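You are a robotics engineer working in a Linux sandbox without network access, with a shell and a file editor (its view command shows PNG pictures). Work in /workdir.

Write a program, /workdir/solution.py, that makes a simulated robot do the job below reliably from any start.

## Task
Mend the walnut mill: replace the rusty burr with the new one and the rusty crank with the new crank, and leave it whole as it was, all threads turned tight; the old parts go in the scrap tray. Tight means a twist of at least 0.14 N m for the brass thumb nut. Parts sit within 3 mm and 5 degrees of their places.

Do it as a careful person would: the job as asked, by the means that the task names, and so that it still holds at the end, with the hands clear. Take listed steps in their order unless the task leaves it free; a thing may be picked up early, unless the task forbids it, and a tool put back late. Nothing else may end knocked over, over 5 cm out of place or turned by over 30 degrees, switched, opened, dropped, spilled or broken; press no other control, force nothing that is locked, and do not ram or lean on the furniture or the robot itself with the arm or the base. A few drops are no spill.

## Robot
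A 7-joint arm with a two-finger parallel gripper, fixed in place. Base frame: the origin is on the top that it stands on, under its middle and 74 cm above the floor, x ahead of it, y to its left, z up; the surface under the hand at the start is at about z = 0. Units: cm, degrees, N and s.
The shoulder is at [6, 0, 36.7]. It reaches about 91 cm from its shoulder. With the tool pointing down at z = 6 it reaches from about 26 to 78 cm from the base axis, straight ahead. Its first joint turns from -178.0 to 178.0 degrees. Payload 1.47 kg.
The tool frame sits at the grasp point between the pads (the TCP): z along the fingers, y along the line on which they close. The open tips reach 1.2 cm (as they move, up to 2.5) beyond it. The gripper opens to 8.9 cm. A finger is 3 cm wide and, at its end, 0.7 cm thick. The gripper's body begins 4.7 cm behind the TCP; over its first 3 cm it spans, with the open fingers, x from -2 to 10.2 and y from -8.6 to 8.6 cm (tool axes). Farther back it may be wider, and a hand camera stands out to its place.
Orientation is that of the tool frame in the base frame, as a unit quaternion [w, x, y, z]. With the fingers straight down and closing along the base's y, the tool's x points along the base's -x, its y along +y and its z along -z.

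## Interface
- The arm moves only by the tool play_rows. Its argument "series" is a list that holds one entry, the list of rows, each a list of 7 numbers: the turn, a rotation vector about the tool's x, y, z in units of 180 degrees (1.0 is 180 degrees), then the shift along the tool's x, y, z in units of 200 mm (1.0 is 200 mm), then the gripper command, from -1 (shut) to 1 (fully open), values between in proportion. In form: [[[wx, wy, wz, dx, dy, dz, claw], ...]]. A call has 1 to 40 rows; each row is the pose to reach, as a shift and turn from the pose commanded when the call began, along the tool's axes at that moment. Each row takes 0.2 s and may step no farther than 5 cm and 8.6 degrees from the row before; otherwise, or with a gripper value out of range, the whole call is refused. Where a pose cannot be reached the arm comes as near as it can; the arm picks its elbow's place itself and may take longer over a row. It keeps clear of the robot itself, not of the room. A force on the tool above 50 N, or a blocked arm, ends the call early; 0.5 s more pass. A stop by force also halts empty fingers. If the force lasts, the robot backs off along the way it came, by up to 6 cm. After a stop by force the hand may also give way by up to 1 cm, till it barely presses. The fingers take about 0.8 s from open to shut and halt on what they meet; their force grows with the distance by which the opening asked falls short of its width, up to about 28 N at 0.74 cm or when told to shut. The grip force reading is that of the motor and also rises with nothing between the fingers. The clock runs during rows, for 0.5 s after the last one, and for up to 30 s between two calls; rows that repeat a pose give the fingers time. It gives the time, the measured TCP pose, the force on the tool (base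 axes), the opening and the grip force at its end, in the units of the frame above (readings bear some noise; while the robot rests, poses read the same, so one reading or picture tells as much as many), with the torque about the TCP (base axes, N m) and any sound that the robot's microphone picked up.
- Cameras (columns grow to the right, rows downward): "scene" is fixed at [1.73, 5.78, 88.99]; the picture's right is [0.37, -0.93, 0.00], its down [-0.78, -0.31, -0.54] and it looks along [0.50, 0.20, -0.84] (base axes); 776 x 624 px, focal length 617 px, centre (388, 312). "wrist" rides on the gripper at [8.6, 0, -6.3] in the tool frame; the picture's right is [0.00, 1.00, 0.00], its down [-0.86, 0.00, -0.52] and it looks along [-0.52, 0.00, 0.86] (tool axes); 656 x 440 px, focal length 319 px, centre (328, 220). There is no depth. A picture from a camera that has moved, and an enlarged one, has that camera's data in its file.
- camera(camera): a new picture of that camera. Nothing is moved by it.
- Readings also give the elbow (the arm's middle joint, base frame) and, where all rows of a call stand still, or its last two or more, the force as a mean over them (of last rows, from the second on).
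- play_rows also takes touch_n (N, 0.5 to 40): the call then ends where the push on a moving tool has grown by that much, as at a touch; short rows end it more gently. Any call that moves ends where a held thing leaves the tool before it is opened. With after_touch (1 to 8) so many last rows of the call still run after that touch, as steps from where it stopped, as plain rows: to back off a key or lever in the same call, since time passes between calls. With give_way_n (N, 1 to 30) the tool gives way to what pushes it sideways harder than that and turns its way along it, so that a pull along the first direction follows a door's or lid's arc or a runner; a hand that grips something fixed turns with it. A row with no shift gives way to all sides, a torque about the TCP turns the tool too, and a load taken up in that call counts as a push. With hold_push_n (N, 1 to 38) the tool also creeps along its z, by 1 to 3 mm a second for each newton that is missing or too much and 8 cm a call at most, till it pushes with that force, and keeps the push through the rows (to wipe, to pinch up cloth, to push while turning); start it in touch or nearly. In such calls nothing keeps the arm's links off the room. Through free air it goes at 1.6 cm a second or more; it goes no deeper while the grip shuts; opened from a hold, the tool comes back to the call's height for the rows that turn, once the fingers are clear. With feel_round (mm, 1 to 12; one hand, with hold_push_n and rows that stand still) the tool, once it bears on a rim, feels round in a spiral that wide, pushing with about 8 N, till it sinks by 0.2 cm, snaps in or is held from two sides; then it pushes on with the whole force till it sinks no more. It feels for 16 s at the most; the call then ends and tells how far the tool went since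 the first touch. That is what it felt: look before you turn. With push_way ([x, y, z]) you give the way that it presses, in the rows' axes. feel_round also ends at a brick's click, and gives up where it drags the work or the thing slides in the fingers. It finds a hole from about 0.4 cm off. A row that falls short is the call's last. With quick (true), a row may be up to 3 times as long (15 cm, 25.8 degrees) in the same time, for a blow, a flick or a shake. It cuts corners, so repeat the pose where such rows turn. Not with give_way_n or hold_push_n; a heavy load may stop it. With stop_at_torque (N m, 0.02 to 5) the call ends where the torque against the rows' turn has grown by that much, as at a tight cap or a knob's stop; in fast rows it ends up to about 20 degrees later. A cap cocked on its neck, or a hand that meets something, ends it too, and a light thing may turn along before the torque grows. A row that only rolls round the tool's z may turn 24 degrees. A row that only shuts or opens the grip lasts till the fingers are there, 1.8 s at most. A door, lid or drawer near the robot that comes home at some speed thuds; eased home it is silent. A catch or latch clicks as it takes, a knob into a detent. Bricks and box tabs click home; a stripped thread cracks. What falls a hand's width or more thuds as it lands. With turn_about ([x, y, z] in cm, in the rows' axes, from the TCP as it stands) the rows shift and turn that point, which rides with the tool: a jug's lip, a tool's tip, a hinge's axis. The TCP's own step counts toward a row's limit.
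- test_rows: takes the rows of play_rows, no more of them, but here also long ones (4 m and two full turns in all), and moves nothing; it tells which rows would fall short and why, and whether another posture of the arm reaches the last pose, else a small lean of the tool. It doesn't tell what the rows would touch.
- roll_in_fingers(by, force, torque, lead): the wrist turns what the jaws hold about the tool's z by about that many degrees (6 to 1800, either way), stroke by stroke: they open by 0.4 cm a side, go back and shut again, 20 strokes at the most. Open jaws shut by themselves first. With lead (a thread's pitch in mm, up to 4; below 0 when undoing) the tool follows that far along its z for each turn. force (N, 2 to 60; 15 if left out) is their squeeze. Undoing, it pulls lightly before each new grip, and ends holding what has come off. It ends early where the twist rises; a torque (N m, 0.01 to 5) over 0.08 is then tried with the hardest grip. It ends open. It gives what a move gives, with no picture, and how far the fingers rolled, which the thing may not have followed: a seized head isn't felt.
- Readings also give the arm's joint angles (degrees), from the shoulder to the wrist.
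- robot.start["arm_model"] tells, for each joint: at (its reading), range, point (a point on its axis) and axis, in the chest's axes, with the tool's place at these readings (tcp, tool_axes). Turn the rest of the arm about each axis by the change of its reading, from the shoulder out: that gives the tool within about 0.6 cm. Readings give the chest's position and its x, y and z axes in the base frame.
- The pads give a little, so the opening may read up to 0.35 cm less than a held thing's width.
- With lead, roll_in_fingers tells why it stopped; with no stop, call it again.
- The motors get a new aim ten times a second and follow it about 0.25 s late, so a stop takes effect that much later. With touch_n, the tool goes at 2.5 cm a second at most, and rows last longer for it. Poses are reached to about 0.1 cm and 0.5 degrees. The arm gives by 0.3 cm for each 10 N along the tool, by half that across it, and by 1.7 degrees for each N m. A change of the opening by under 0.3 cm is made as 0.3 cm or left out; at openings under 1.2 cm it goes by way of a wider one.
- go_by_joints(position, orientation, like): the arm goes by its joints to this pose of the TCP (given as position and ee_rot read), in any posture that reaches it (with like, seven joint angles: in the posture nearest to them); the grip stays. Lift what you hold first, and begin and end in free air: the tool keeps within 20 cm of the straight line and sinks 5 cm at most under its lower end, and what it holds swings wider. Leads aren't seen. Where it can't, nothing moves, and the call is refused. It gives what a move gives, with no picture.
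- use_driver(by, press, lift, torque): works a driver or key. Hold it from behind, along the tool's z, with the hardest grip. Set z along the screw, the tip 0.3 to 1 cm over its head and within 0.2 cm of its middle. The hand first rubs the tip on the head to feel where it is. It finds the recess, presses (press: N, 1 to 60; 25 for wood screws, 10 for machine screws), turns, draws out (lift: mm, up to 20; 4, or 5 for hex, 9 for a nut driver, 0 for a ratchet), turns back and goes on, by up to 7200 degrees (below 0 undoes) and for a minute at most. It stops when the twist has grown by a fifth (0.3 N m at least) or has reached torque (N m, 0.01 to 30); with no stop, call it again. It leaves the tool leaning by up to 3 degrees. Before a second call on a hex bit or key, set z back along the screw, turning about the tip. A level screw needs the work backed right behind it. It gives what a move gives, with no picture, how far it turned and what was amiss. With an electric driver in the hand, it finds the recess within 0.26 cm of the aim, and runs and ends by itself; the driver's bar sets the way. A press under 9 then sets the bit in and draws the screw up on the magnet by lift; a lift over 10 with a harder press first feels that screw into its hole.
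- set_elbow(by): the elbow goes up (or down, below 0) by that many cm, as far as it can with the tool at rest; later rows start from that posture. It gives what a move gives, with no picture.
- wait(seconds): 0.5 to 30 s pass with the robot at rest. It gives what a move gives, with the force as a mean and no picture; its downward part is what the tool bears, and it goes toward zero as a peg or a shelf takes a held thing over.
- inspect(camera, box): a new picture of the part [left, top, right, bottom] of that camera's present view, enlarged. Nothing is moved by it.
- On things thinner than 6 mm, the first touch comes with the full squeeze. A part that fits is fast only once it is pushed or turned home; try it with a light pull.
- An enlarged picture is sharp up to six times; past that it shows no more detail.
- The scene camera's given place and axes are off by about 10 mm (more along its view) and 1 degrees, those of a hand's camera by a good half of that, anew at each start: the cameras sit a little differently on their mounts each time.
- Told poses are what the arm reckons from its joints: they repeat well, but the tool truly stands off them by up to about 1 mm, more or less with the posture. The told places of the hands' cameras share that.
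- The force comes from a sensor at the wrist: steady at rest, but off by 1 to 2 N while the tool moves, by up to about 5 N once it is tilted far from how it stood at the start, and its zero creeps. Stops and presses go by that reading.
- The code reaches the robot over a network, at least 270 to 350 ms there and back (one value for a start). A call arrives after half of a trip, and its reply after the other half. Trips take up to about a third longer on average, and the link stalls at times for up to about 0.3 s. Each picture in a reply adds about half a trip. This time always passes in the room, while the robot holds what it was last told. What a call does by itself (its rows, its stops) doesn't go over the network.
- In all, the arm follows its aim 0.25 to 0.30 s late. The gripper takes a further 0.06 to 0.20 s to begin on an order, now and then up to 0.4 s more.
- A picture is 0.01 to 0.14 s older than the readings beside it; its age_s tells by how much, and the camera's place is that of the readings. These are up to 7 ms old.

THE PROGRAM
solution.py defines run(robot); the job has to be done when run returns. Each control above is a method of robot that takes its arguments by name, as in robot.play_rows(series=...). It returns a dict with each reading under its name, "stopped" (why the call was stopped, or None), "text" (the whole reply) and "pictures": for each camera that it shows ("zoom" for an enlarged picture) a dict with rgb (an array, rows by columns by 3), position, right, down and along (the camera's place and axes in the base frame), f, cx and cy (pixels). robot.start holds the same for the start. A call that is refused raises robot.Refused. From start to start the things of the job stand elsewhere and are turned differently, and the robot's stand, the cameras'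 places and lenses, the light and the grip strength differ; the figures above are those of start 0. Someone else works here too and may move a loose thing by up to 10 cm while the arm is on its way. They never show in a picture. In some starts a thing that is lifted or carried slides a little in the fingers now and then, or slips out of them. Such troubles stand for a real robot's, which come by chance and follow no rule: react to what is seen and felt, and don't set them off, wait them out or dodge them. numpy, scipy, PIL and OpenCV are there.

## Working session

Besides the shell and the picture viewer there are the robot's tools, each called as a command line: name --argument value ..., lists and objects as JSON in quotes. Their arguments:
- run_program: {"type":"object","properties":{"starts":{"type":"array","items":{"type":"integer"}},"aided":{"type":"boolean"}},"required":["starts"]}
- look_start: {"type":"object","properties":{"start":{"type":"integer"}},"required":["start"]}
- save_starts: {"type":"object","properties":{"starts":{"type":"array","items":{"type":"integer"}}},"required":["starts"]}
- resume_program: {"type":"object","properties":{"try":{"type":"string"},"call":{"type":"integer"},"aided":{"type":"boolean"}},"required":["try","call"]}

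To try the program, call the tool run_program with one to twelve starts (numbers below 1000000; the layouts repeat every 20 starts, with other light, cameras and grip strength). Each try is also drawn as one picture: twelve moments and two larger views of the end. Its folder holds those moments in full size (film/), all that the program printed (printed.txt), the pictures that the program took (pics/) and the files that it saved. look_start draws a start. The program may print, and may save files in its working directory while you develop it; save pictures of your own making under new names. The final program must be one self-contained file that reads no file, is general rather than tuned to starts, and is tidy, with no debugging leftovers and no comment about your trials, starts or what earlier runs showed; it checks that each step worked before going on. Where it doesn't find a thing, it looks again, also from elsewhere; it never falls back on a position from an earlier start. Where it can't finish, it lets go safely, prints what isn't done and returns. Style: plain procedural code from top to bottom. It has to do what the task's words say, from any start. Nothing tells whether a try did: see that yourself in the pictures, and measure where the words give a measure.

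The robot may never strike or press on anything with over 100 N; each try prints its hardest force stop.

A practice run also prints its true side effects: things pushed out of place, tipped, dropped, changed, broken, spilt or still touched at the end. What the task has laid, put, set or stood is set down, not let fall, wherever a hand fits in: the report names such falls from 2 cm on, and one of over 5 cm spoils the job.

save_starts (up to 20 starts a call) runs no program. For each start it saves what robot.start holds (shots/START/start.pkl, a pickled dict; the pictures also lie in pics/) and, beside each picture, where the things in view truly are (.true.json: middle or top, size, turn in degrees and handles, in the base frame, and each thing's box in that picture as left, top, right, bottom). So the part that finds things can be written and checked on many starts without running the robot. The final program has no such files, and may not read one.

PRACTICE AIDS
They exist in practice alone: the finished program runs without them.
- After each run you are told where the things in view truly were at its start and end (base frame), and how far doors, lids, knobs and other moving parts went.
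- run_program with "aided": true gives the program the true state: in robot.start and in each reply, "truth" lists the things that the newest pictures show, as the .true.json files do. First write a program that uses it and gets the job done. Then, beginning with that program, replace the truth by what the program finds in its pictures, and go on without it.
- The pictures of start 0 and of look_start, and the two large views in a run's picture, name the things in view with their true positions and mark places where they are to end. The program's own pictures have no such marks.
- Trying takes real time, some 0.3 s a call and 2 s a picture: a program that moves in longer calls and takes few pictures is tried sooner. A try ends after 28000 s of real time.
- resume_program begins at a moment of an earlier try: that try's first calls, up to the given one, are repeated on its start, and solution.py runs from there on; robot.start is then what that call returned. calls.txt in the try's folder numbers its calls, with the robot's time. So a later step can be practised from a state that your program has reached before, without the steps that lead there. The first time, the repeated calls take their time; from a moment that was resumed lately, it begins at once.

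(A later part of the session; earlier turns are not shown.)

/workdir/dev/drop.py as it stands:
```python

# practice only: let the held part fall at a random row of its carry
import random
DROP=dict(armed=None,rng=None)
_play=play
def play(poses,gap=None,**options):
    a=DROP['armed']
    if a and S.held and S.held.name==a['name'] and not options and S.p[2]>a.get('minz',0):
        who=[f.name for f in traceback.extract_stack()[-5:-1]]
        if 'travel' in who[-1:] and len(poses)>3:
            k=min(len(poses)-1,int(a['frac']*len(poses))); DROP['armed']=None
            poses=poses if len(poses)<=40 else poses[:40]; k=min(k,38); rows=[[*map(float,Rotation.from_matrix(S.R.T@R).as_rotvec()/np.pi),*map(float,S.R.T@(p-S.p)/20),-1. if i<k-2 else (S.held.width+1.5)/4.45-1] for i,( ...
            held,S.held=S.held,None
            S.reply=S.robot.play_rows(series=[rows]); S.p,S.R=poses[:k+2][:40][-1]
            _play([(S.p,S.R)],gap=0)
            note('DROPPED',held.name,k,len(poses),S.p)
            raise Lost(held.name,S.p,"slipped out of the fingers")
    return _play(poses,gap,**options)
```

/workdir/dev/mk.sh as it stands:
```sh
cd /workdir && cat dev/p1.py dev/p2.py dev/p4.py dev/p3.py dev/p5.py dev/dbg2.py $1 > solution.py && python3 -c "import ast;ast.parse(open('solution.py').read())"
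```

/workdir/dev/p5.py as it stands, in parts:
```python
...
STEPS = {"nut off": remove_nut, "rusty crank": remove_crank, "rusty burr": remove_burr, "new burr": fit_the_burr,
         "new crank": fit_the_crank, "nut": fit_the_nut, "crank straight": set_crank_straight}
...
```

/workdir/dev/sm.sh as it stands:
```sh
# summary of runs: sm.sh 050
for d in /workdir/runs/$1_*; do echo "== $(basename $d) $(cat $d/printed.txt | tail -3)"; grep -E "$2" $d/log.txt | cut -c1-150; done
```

resume_program --try "059_start200" --call 157

```text
start 200: the program ran to its end; ended at 347 s after 3 calls; force stops 0; side effects: none; picture: runs/064_start200/film.png
truly, at the start (base frame, cm): new burr middle [46.4, 11.4, 4.4], turned -16.0 degrees; enamel hopper middle [54.5, 23.3, 9.8], turned -135.0 degrees; new crank middle [26.6, 6.7, 2.3], turned 126.0 degrees; brass thumb nut middle [54.5, 23.3, 15.3], turned -135.0 degrees; rusty burr middle [54.5, 23.3, 9.9], turned -135.0 degrees; rusty crank middle [51.5, 20.4, 15.5], turned -135.0 degrees; scrap top [72.1, 43.8, 0.4], turned -135.0 degrees; leaflet middle [59.8, -1.3, 13.3], turned -130.0 degrees
truly, at the end (base frame, cm): new burr middle [54.5, 23.3, 9.9], turned 47.0 degrees; enamel hopper middle [54.5, 23.3, 9.8], turned -135.0 degrees; new crank middle [30.3, 10.2, 2.3], turned 117.0 degrees; brass thumb nut middle [51.4, 41.0, 1.0], turned -110.0 degrees; rusty burr middle [73.9, 41.9, 4.8], turned -130.0 degrees; rusty crank middle [71.3, 45.8, 2.7], turned 60.0 degrees; scrap top [72.1, 43.8, 0.4], turned -135.0 degrees; leaflet middle [59.8, -1.3, 13.3], turned -130.0 degrees
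2.81 28.5
4 0 341.6 [29.11, 3.45, 5.12] 2.81 27.8 None
4 1 344.8 [29.13, 3.41, 5.12] 2.81 28.1 None
8 0 347.0 [29.95, 4.06, 5.16] 0.0 22.9 stopped in row 7: the held thing left the tool; the commanded pose is now the measured one
```

```bash
cd /workdir; sh dev/mk.sh; wc -l solution.py
```

```text
1686 solution.py
```

```bash
cd /workdir; sed -i 's/if S.setbacks > 6:/if S.setbacks > 10:/' dev/p5.py; cat > dev/e15.py <<'E'

# practice: drop parts during their carries, then let the real recovery work
_begin=begin
def begin(robot):
    _begin(robot); DROP['rng']=random.Random(int(np.asarray(robot.start['pictures']['scene']['rgb']).sum())); DROP['seen']=set()
def _armed(step,fn,name):
    def f():
        DROP['armed']=None
        if step not in DROP['seen'] and DROP['rng'].random()<PDROP.get(step,0.45): DROP['armed']=dict(name=name,frac=DROP['rng'].uniform(0.1,1.0))
        DROP['seen'].add(step)
        try: fn()
        finally: DROP['armed']=None
    return f
PDROP={}
for _s,_n in {"nut off":"nut","rusty crank":"rusty crank","rusty burr":"rusty burr","new burr":"new burr","new crank":"new crank","nut":"nut"}.items():
    STEPS[_s]=_armed(_s,STEPS[_s],_n)
E
sh dev/mk.sh "dev/drop.py dev/e15.py"; wc -l solution.py
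```

```text
1720 solution.py
```

run_program --starts '[221,222,223,225,226,227]' --aided true

```text
start 221: the program ran to its end; ended at 1229 s after 605 calls; force stops 0; side effects: none; picture: runs/065_start221/film.png
truly, at the start (base frame, cm): new burr middle [41.1, 18.9, 4.4], turned 86.0 degrees; enamel hopper middle [43.8, 33.9, 9.8], turned -135.0 degrees; new crank middle [28.0, 38.7, 2.3], turned -68.0 degrees; brass thumb nut middle [43.8, 33.9, 15.3], turned -135.0 degrees; rusty burr middle [43.8, 33.9, 9.9], turned -135.0 degrees; rusty crank middle [40.9, 31.0, 15.5], turned -135.0 degrees; scrap top [61.5, 54.4, 0.4], turned -135.0 degrees
truly, at the end (base frame, cm): new burr middle [43.9, 34.0, 9.9], turned 43.0 degrees; enamel hopper middle [43.8, 33.9, 9.8], turned -135.0 degrees; new crank middle [40.9, 31.1, 15.5], turned -135.0 degrees; brass thumb nut middle [43.8, 33.9, 15.3], turned 15.0 degrees; rusty burr middle [60.8, 57.7, 4.8], turned -135.0 degrees; rusty crank middle [63.9, 54.1, 2.7], turned 15.0 degrees; leaflet middle [69.0, 19.1, 13.3], turned -136.0 degrees; scrap tray middle [61.5, 54.5, 1.4], turned -135.0 degrees

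start 222: the program ran to its end; ended at 893 s after 422 calls; force stops 0; side effects: none; picture: runs/065_start222/film.png
truly, at the start (base frame, cm): new burr middle [40.0, 4.8, 4.4], turned -51.0 degrees; enamel hopper middle [50.9, 26.9, 9.8], turned -135.0 degrees; new crank middle [28.8, 16.5, 2.3], turned -30.0 degrees; brass thumb nut middle [50.9, 26.9, 15.3], turned -135.0 degrees; rusty burr middle [50.9, 26.9, 9.9], turned -135.0 degrees; rusty crank middle [48.0, 24.0, 15.5], turned -135.0 degrees; scrap top [68.6, 47.4, 0.4], turned -135.0 degrees; clay flower pot middle [38.2, -38.2, 4.9], turned -135.0 degrees; leaflet middle [79.2, 11.0, 13.3], turned -141.0 degrees
truly, at the end (base frame, cm): new burr middle [50.9, 26.9, 9.9], turned -44.0 degrees; enamel hopper middle [50.9, 26.9, 9.8], turned -135.0 degrees; new crank middle [48.1, 24.0, 15.5], turned -135.0 degrees; brass thumb nut middle [50.9, 26.9, 15.3], turned 39.0 degrees; rusty burr middle [70.8, 45.4, 4.8], turned -133.0 degrees; rusty crank middle [67.1, 48.3, 2.7], turned 75.0 degrees; scrap top [68.6, 47.4, 0.4], turned -135.0 degrees; leaflet middle [79.2, 11.0, 13.3], turned -141.0 degrees; scrap tray middle [68.6, 47.4, 1.4], turned -135.0 degrees

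start 223: the program ran to its end; ended at 453 s after 218 calls; force stops 0; side effects: none; picture: runs/065_start223/film.png
truly, at the start (base frame, cm): new burr middle [30.5, 23.1, 4.4], turned 180.0 degrees; enamel hopper middle [17.0, 45.0, 9.8], turned -90.0 degrees; new crank middle [8.8, 46.7, 2.3], turned 93.0 degrees; brass thumb nut middle [17.0, 45.0, 15.3], turned -90.0 degrees; rusty burr middle [17.0, 45.0, 9.9], turned -90.0 degrees; rusty crank middle [17.0, 40.9, 15.5], turned -90.0 degrees; scrap top [15.0, 72.0, 0.4], turned -90.0 degrees; leaflet middle [44.5, 54.5, 13.3], turned -107.0 degrees
truly, at the end (base frame, cm): new burr middle [25.8, 45.5, 1.5], turned -55.0 degrees; enamel hopper middle [17.0, 45.0, 9.8], turned -90.0 degrees; new crank middle [8.8, 46.7, 2.3], turned 93.0 degrees; brass thumb nut middle [3.1, 33.5, 1.0], turned -61.0 degrees; rusty burr middle [16.8, 77.0, 4.8], turned -89.0 degrees; rusty crank middle [13.0, 73.6, 2.7], turned 119.0 degrees; scrap top [15.0, 72.0, 0.4], turned -90.0 degrees; leaflet middle [44.6, 54.5, 13.3], turned -107.0 degrees; scrap tray middle [15.0, 72.0, 1.4], turned -90.0 degrees
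Not done: the new burr lies where the hand cannot get at it

start 225: the program ran to its end; ended at 993 s after 439 calls; force stops 0; side effects: wm crank old was dropped, not set down; picture: runs/065_start225/film.png
truly, at the start (base frame, cm): new burr middle [36.4, 30.1, 4.4], turned -112.0 degrees; enamel hopper middle [50.9, 19.8, 9.8], turned -135.0 degrees; new crank middle [48.0, 1.8, 2.3], turned -109.0 degrees; brass thumb nut middle [50.9, 19.8, 15.3], turned -135.0 degrees; rusty burr middle [50.9, 19.8, 9.9], turned -135.0 degrees; rusty crank middle [48.0, 16.9, 15.5], turned -135.0 degrees; scrap top [68.6, 40.3, 0.4], turned -135.0 degrees
truly, at the end (base frame, cm): 
Not done: could not get the nut back

start 226: the program ran to its end; ended at 1363 s after 654 calls; force stops 0; side effects: wm burr old was dropped, not set down; wm burr was dropped, not set down; wm nut was dropped, not set down; picture: runs/065_start226/film.png
truly, at the start (base frame, cm): new burr middle [51.1, 12.7, 4.4], turned 113.0 degrees; enamel hopper middle [43.8, 19.8, 9.8], turned -135.0 degrees; new crank middle [30.3, 12.9, 2.3], turned 82.0 degrees; brass thumb nut middle [43.8, 19.8, 15.3], turned -135.0 degrees; rusty burr middle [43.8, 19.8, 9.9], turned -135.0 degrees; rusty crank middle [40.9, 16.9, 15.5], turned -135.0 degrees; scrap top [61.5, 40.3, 0.4], turned -135.0 degrees; leaflet middle [59.8, -4.8, 13.3], turned -137.0 degrees
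truly, at the end (base frame, cm): new burr middle [43.9, 19.8, 9.9], turned 135.0 degrees; enamel hopper middle [43.9, 19.8, 9.8], turned -134.0 degrees; new crank middle [41.0, 16.9, 15.5], turned -135.0 degrees; brass thumb nut middle [43.8, 19.8, 15.3], turned 48.0 degrees; rusty burr middle [60.2, 36.2, 4.8], turned -13.0 degrees; rusty crank middle [60.7, 42.1, 2.7], turned -164.0 degrees; scrap top [61.6, 40.3, 0.4], turned -135.0 degrees; leaflet middle [59.8, -4.8, 13.3], turned -137.0 degrees; scrap tray middle [61.6, 40.3, 1.4], turned -135.0 degrees

start 227: the program ran to its end; ended at 962 s after 481 calls; force stops 0; side effects: none; picture: runs/065_start227/film.png
truly, at the start (base frame, cm): new burr middle [25.7, 19.3, 4.4], turned -32.0 degrees; enamel hopper middle [54.5, 23.3, 9.8], turned -135.0 degrees; new crank middle [60.7, 11.8, 2.3], turned -15.0 degrees; brass thumb nut middle [54.5, 23.3, 15.3], turned -135.0 degrees; rusty burr middle [54.5, 23.3, 9.9], turned -135.0 degrees; rusty crank middle [51.5, 20.4, 15.5], turned -135.0 degrees; scrap top [72.1, 43.8, 0.4], turned -135.0 degrees
truly, at the end (base frame, cm): new burr middle [54.5, 23.4, 9.9], turned -42.0 degrees; enamel hopper middle [54.5, 23.3, 9.8], turned -135.0 degrees; new crank middle [51.6, 20.1, 15.1], turned -132.0 degrees; brass thumb nut middle [53.2, 34.0, 1.0], turned -57.0 degrees; rusty burr middle [73.6, 41.2, 4.8], turned -130.0 degrees; rusty crank middle [70.2, 45.9, 2.7], turned 62.0 degrees; scrap top [72.1, 43.8, 0.4], turned -135.0 degrees; leaflet middle [73.4, -1.2, 13.3], turned -134.0 degrees; scrap tray middle [72.1, 43.8, 1.4], turned -135.0 degrees
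Not done: the nut lies where the hand cannot get at it
```

```bash
cd /workdir; sh dev/mk.sh; sh dev/sm.sh 065 "LOST|DONE|DROPPED|STOPPED|fallen|any grip"
```

```text
== 065_start221 
132 t282 STOPPED stopped in row 5: the held thing left the tool; the commanded pose is now the measured one
133 t284 DROPPED new burr 8 15 [41.09 18.89 18.65]
133 t284 LOST the new burr slipped out of the fingers
160 t330 fallen new burr [41.04 18.93  8.7 ] [40.89 18.86  8.7 ] tilt 0 0.45
225 t463 DROPPED new crank 10 15 [43.93 33.93 23.87]
225 t463 LOST the new crank slipped out of the fingers
255 t514 fallen new crank [43.84 33.99 12.  ] [39.84 35.61  8.6 ] tilt 153 0.21
271 t550 fallen new crank [31.84 38.49  1.  ] [32.84 39.47  1.59] tilt 24 0.46
271 t550 any grip 2.23 [26.63 35.06  7.7 ] [ 40.68  59.53   7.7  143.01   0.57  12.68] 2.35 [0. 0. 1.]
297 t607 fallen new crank [28.69 36.26  4.69] [32.38 39.35  0.68] tilt 158 0.51
297 t607 any grip -3.26 [27.56 35.29  4.37] [ 41.35  58.58   4.37 -25.86  -1.5  -24.9 ] 1.60 [ 0.   -0.   -0.64]
308 t645 STOPPED stopped in row 4: the held thing left the tool; the commanded pose is now the measured one
341 t708 fallen new crank [32.38 39.35  0.68] [36.84 43.03  1.51] tilt 92 0.52
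341 t708 any grip 1.44 [28.27 44.47  3.23] [ 49.73  63.39   3.23  33.18 -15.67  26.05] 2.35 [0. 0. 1.]
349 t731 STOPPED stopped in row 5: the held thing left the tool; the commanded pose is now the measured one
374 t781 fallen new crank [34.34 41.99  1.  ] [36.08 41.44  1.07] tilt 1 0.50
605 t1229 DONE
== 065_start222 
130 t288 DROPPED new burr 9 14 [50.88 26.82 29.48]
130 t288 LOST the new burr slipped out of the fingers
160 t337 fallen new burr [50.87 26.81 12.  ] [51.74 26.8   6.03] tilt 172 0.25
171 t364 fallen new burr [57.87 21.81  7.25] [57.57 22.03  8.78] tilt 1 0.49
171 t364 any grip 2.23 [57.17 22.3   8.26] [ 55.82  23.55   8.26 -57.29   8.39   4.72] 2.15 [0. 0. 1.]
197 t430 fallen new burr [47.74  9.08  3.93] [47.56  9.03  8.75] tilt 2 0.46
286 t618 DROPPED nut 4 25 [37.87 37.77 13.56]
286 t618 LOST the nut slipped out of the fingers
318 t673 fallen nut [36.97 38.28  1.9 ] [36.69 38.38  1.91] tilt 0 0.60
422 t892 DONE
== 065_start223 Not done: the new burr lies where the hand cannot get at it
122 t260 DROPPED rusty burr 8 12 [17.17 69.21 17.39]
122 t260 LOST the rusty burr slipped out of the fingers
148 t305 fallen rusty burr [12.95 79.04  1.  ] [11.15 77.2   0.91] tilt 98 0.30
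160 t333 fallen rusty burr [ 3.45 55.54  1.  ] [ 3.35 55.58  8.69] tilt 0 0.53
186 t395 DROPPED new burr 12 20 [22.13 40.05 26.7 ]
186 t395 LOST the new burr slipped out of the fingers
216 t442 fallen new burr [26.45 46.54  1.  ] [27.92 49.18  0.98] tilt 98 0.49
== 065_start225 Not done: could not get the nut back
101 t221 DROPPED rusty crank 25 34 [63.58 34.55 18.77]
101 t221 LOST the rusty crank slipped out of the fingers
126 t268 fallen rusty crank [67.87 33.89  1.  ] [68.13 33.42  2.32] tilt 74 0.58
199 t431 DROPPED nut 9 24 [49.64 30.88 17.11]
199 t431 LOST the nut slipped out of the fingers
227 t478 fallen nut [47.87 28.89  1.  ] [48.1  28.85  0.07] tilt 179 0.57
227 t478 any grip -6.26 [47.74 29.61  3.29] [ 51.18  35.35   3.29 -98.48 -49.39   7.85] 2.90 [-0.  0. -1.]
264 t587 fallen nut [37.08 31.46  0.99] [37.05 31.6   0.03] tilt 179 0.57
264 t587 any grip -5.81 [37.12 32.15  2.94] [  44.74   45.93    2.94 -145.19    0.29   -0.96] 2.90 [ 0. -0. -1.]
291 t654 fallen nut [37.08 31.46  0.99] [37.06 31.5   0.04] tilt 179 0.57
291 t654 any grip -5.81 [36.88 31.    2.93] [43.75 45.11  2.93 26.1  -0.41  0.31] 2.90 [-0.  0. -1.]
317 t712 fallen nut [37.08 31.46  0.99] [37.01 31.44  0.05] tilt 179 0.61
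317 t712 any grip -5.81 [37.04 31.05  2.94] [43.9  45.    2.94 46.03 -0.26  0.91] 2.90 [-0. -0. -1.]
341 t767 fallen nut [37.08 31.46  0.99] [37.01 31.42  0.05] tilt 178 0.58
341 t767 any grip -5.81 [38.09 31.26  2.97] [ 44.8   44.25   2.97 126.31  -1.9   -0.77] 2.90 [ 0.  0. -1.]
367 t827 fallen nut [37.08 31.46  0.99] [36.97 31.48  0.05] tilt 179 0.59
367 t827 any grip -5.81 [37.44 31.39  2.94] [ 44.42  44.96   2.94 125.1    0.75   0.23] 2.90 [-0. -0. -1.]
394 t887 fallen nut [37.08 31.46  0.99] [36.96 31.42  0.03] tilt 179 0.56
394 t887 any grip -5.81 [35.76 31.43  2.9 ] [ 43.28  46.56   2.9  -46.7   -0.27  -0.02] 2.90 [ 0.  0. -1.]
423 t950 fallen nut [37.08 31.46  0.99] [37.07 31.52  0.06] tilt 179 0.56
423 t950 any grip -5.81 [36.63 32.38  2.96] [  44.57   46.59    2.96 -110.72    0.13   -0.46] 2.90 [-0. -0. -1.]
== 065_start226 
114 t242 DROPPED rusty burr 7 13 [58.12 33.66 19.63]
114 t242 LOST the rusty burr slipped out of the fingers
143 t289 fallen rusty burr [54.87 28.35  9.75] [60.18 26.83  1.54] tilt 94 0.38
153 t315 fallen rusty burr [57.87 19.85  1.  ] [60.31 26.5   0.96] tilt 98 0.47
153 t315 any grip 1.84 [59.06 23.97  3.49] [ 58.22  24.31   3.49  42.4  -18.86  14.1 ] 2.15 [0. 0. 1.]
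180 t383 fallen rusty burr [32.37 39.77  3.93] [32.2  39.97  8.67] tilt 1 0.53
212 t456 DROPPED new burr 20 31 [46.4  17.94 28.53]
212 t456 LOST the new burr slipped out of the fingers
242 t503 fallen new burr [50.87 17.85  8.5 ] [50.16 14.46  0.2 ] tilt 164 0.21
254 t532 fallen new burr [51.06 12.72  8.7 ] [45.79  9.42  3.61] tilt 80 0.22
271 t571 fallen new burr [45.87  9.85  3.5 ] [50.03 15.33  0.98] tilt 99 0.45
271 t571 any grip -3.14 [47.44 11.11  3.8 ] [ 42.9   15.01   3.8   29.52  36.22 -33.12] 2.15 [-0.26  0.96 -0.14]
298 t642 fallen new burr [38.1   2.72  1.63] [41.54  5.99  1.01] tilt 98 0.45
298 t642 any grip -1.67 [40.35  4.63  3.15] [  34.66    7.68    3.15 -139.47    0.62   -0.27] 2.15 [ 0.08  0.99 -0.14]
327 t719 fallen new burr [32.75 44.47  1.62] [32.31 39.92  1.04] tilt 97 0.48
327 t719 any grip 1.75 [32.76 42.88  3.48] [ 50.55  58.03   3.48  25.05  24.98 -41.25] 2.15 [0. 0. 1.]
358 t788 fallen new burr [32.37 39.77  3.93] [32.48 39.96  8.73] tilt 2 0.40
505 t1059 DROPPED nut 17 23 [43.1  20.84 23.38]
505 t1059 LOST the nut slipped out of the fingers
533 t1107 fallen nut [43.87 19.85 12.  ] [41.13 21.3  12.23] tilt 122 0.00
547 t1142 fallen nut [35.87 28.85  1.  ] [35.87 28.88  1.9 ] tilt 1 0.60
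654 t1363 DONE
== 065_start227 Not done: the nut lies where the hand cannot get at it
87 t183 DROPPED nut 17 23 [52.61 37.11 11.69]
87 t183 LOST the nut slipped out of the fingers
115 t234 fallen nut [52.99 33.88  1.  ] [53.23 34.06  1.93] tilt 1 0.63
226 t484 LOST the nut lies where the hand cannot get at it
253 t530 fallen nut [52.99 33.88  1.  ] [53.23 34.07  1.93] tilt 0 0.63
255 t537 LOST the nut lies where the hand cannot get at it
280 t580 fallen nut [53.49 33.88  1.  ] [53.23 34.07  1.92] tilt 1 0.64
282 t588 LOST the nut lies where the hand cannot get at it
307 t632 fallen nut [53.49 33.88  1.  ] [53.23 34.05  1.94] tilt 1 0.63
309 t640 LOST the nut lies where the hand cannot get at it
334 t684 fallen nut [53.49 33.88  1.  ] [53.24 34.07  1.94] tilt 0 0.60
336 t692 LOST the nut lies where the hand cannot get at it
361 t736 fallen nut [52.99 33.88  1.  ] [53.24 34.05  1.94] tilt 2 0.62
363 t744 LOST the nut lies where the hand cannot get at it
388 t787 fallen nut [52.99 33.88  1.  ] [53.24 34.08  1.96] tilt 1 0.64
390 t795 LOST the nut lies where the hand cannot get at it
417 t841 fallen nut [53.49 33.88  1.  ] [53.23 34.07  1.95] tilt 2 0.61
419 t849 LOST the nut lies where the hand cannot get at it
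446 t895 fallen nut [52.99 33.88  1.  ] [53.25 34.05  1.91] tilt 2 0.62
448 t904 LOST the nut lies where the hand cannot get at it
476 t950 fallen nut [52.99 33.88  1.  ] [53.24 34.06  1.92] tilt 1 0.62
479 t960 LOST the nut lies where the hand cannot get at it
```

```bash
cd /workdir; cat dev/t9.py; echo ------; cat dev/t4.py; echo ------; cat dev/off.py; echo -----; cat dev/mont.py; nproc; free -g | head -2
```

```text
from t4 import *
def note(*a): print('   ',*a)
for f in ('p3','p5'): exec(open(f'/workdir/dev/{f}.py').read())
for i,f in enumerate(cases()):
    if not f['close'] or not any(a in f['part'] or a==str(i) for a in sys.argv[1:]): continue
    D=pickle.load(open(f"/workdir/runs/{f['run']}/states.pkl",'rb')); d=D[f['call']]; vars(S).update(d); S.tumbled={}
    S.room=ndimage.distance_transform_edt(np.arange(60)>=D['heights'][...,None]); name=f['part']; t=f['truth']; c=np.array(t['centre'])
    S.places.pop(name,None)
    if name=='nut' and c[2]>5: S.places.pop('rusty crank',None)
    fn=f'/tmp/pose{i}.pkl'
    if not os.path.exists(fn): pickle.dump(fit_fallen([vw(e) for e in f['close']],name,c),open(fn,'wb'))
    p,Q,sh=pickle.load(open(fn,'rb')); free(f); t0=time.time()
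    note=lambda *a:None
    try:
        tcp,R,w,up=best_grip_on(name,p,Q)
        S.held=types.SimpleNamespace(name=name,width=w,opening=w+1.2,offset=R.T@(p-tcp),turn=R.T@Q); S.p=tcp
        t1=time.time(); top,Q2=free_spot(up=up); p2,R2=carrying(top,Q2)
        print(i,f['run'][-3:],name,'t%d'%t['tilt'],'sh %.2f w'%sh,w,'to %.0f'%np.degrees(np.arccos(up[2])),'pick',polar(tcp,R).round(0),'put',polar(p2,R2).round(0),'%.0f+%.0fs'%(t1-t0,time.time()-t1),flush=True)
    except Trouble as e: print(i,f['run'][-3:],name,'t%d'%t['tilt'],e,'%.0fs'%(time.time()-t0),flush=True)
------
from fl import *
exec(open('/workdir/dev/p4.py').read())
import os
CEN={'nut':[0,0,-0.95],'burr':[0,0,-4.35],'crank':[4.05,0,1.15]}
def cases():
    if os.path.exists('/tmp/cases.pkl'): return pickle.load(open('/tmp/cases.pkl','rb'))
    C=[]
    for f in falls():
        f.pop('L')
        for e in f['first']+f['survey']+f['close']+[f['mark']]: e['pic']=dict(e['pic']); e['pic'].pop('rgb',None)
        C.append(f)
    pickle.dump(C,open('/tmp/cases.pkl','wb')); return C
def vw(e):
    e['pic']['rgb']=cv2.imdecode(e['png'],1); v=view_of(e['pic']); e['v']=v; return v
def free(f):
    for e in f['first']+f['survey']+f['close']: e.pop('v',None); e['pic'].pop('rgb',None)
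if __name__=='__main__':
    ims=[];lab=[]
    for i,f in enumerate(cases()):
        if not f['close'] or not any(a in f['part'] or a==str(i) for a in sys.argv[1:]): continue
        S.mount=f['survey'][0]['mount']; S.wood=f['survey'][0]['wood']; name=f['part']; t=f['truth']; c=np.array(t['centre'])
        views=[vw(e) for e in f['close']]
        pt=c+np.random.default_rng(i).normal(0,0.8,3)+(UP*4 if name=='new burr' and t['tilt']<30 else 0)
        t0=time.time(); p,Q,sc,sh=fit_fallen(views,name,pt)
        err=p+Q@CEN[name.split()[-1]]-c; tilt=np.degrees(np.arccos(Q[2,2]))
        print(i,f['run'][-3:],name,'err',err,'tilt %.0f true %d'%(tilt,t['tilt']),'yaw %.0f'%wrap(bearing(Q[:,0])-t['yaw']) if 'crank' in name else '','score %.1f %.2f'%(sc,sh),'%.0fs'%(time.time()-t0),'BAD' if np.linalg.norm(err)>0.5 or abs(tilt-t['tilt'])>10 else '',flush=True)
        ims.append(overlay(f['close'][0],[(model_of(name)[0][:,0],p,Q,(0,255,255))],size=220)); lab.append('%d %s'%(i,name)); free(f)
    montage(ims,'m1.png',7,1,lab)
------
from data import *
import time
NUT_TOP=16.3; SHOULDER_TOP=13.3
exec(open('/workdir/dev/p1.py').read()); exec(open('/workdir/dev/p2.py').read())
def setup(k):
    L=load(runname(k)); T=truths(L)
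    for e in L: e['v']=view_of(e['pic'],e['name']!='scene')
    S.mount=np.zeros(6)
    rows=[e['v'] for e in L if e['name']=='row']
    measure_wood(rows)
    return L,T,rows
def V(L,*names): return [e['v'] for e in L if e['name'] in names]
def overlay(e,items,crop=None,size=330):
    im=e['pic']['rgb'].copy(); v=e['v']; allu=[]
    for edges,p,R,col in items: allu.append(project(v,p+edges[:,:3]@R.T))
    U=np.vstack(allu); c=(U.max(0)+U.min(0))/2; h=(U.max(0)-U.min(0)).max()*0.65
    k=size/(2*h); A=np.array([[k,0,-k*(c[0]-h)],[0,k,-k*(c[1]-h)]])
    im=cv2.warpAffine(im,A,(size,size),flags=cv2.INTER_CUBIC)
    for u,(_,_,_,col) in zip(allu,items):
        for x in u: cv2.circle(im,tuple(int(round(a)) for a in A@[x[0],x[1],1]),1,col,-1)
    return im
def world(k):
    L,T,rows=setup(k); S.mount,nut=pickle.load(open('/workdir/dev/mounts.pkl','rb'))[k]; S.mill=nut; y=T['rusty crank']['yaw']; t=T['new crank']
    S.places={'mill':(nut,y),'tray':(np.array(T['scrap']['top']),T['scrap']['yaw']),'new burr':(at(T['new burr']['centre'],8.7),T['new burr']['yaw']),'new crank':(at(t['centre']-4.05*way(t['yaw']),1.1),t['yaw'])}
    known=[c for n in S.places for c in posts_of(n)]+[(*S.places['tray'][0][:2],7,3),(*nut[:2],8,3)]+[(*(S.places['tray'][0]+a*way(S.places['tray'][1]))[:2],8,3) for a in(-4,4)]
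    map_room(V(L,'row','millfull'),known)
    return L,T
def runlog(run):
    L=load(run)
    for e in L: e['v']=view_of(e['pic'],e['pic']['f']>0 and abs(e['pic']['position'][2]-89)>8)
    S.mount=L[-1]['mount']; S.wood=L[-1]['wood']
    return L
def true(e,name):
    return ([t for t in e['truth'] or [] if t['name']==name] or [None])[0]
-----
import sys,json,numpy as np
from PIL import Image,ImageDraw
def montage(files,out,cols=2,scale=1.0,labels=None):
    ims=[Image.open(f).convert('RGB') if isinstance(f,str) else Image.fromarray(f) for f in files]
    ims=[i.resize((int(i.width*scale),int(i.height*scale)),Image.LANCZOS) for i in ims]
    w=max(i.width for i in ims);h=max(i.height for i in ims)
    rows=(len(ims)+cols-1)//cols
    M=Image.new('RGB',(w*cols,h*rows))
    for k,i in enumerate(ims):
        M.paste(i,((k%cols)*w,(k//cols)*h))
        if labels: ImageDraw.Draw(M).text(((k%cols)*w+3,(k//cols)*h+3),str(labels[k]),fill=(255,255,0))
    M.save(out)
if __name__=='__main__':
    montage(sys.argv[4:],sys.argv[1],int(sys.argv[2]),float(sys.argv[3]),[f[-28:] for f in sys.argv[4:]])
2
               total        used        free      shared  buff/cache   available
Mem:               3           0           3           0           0           3
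```

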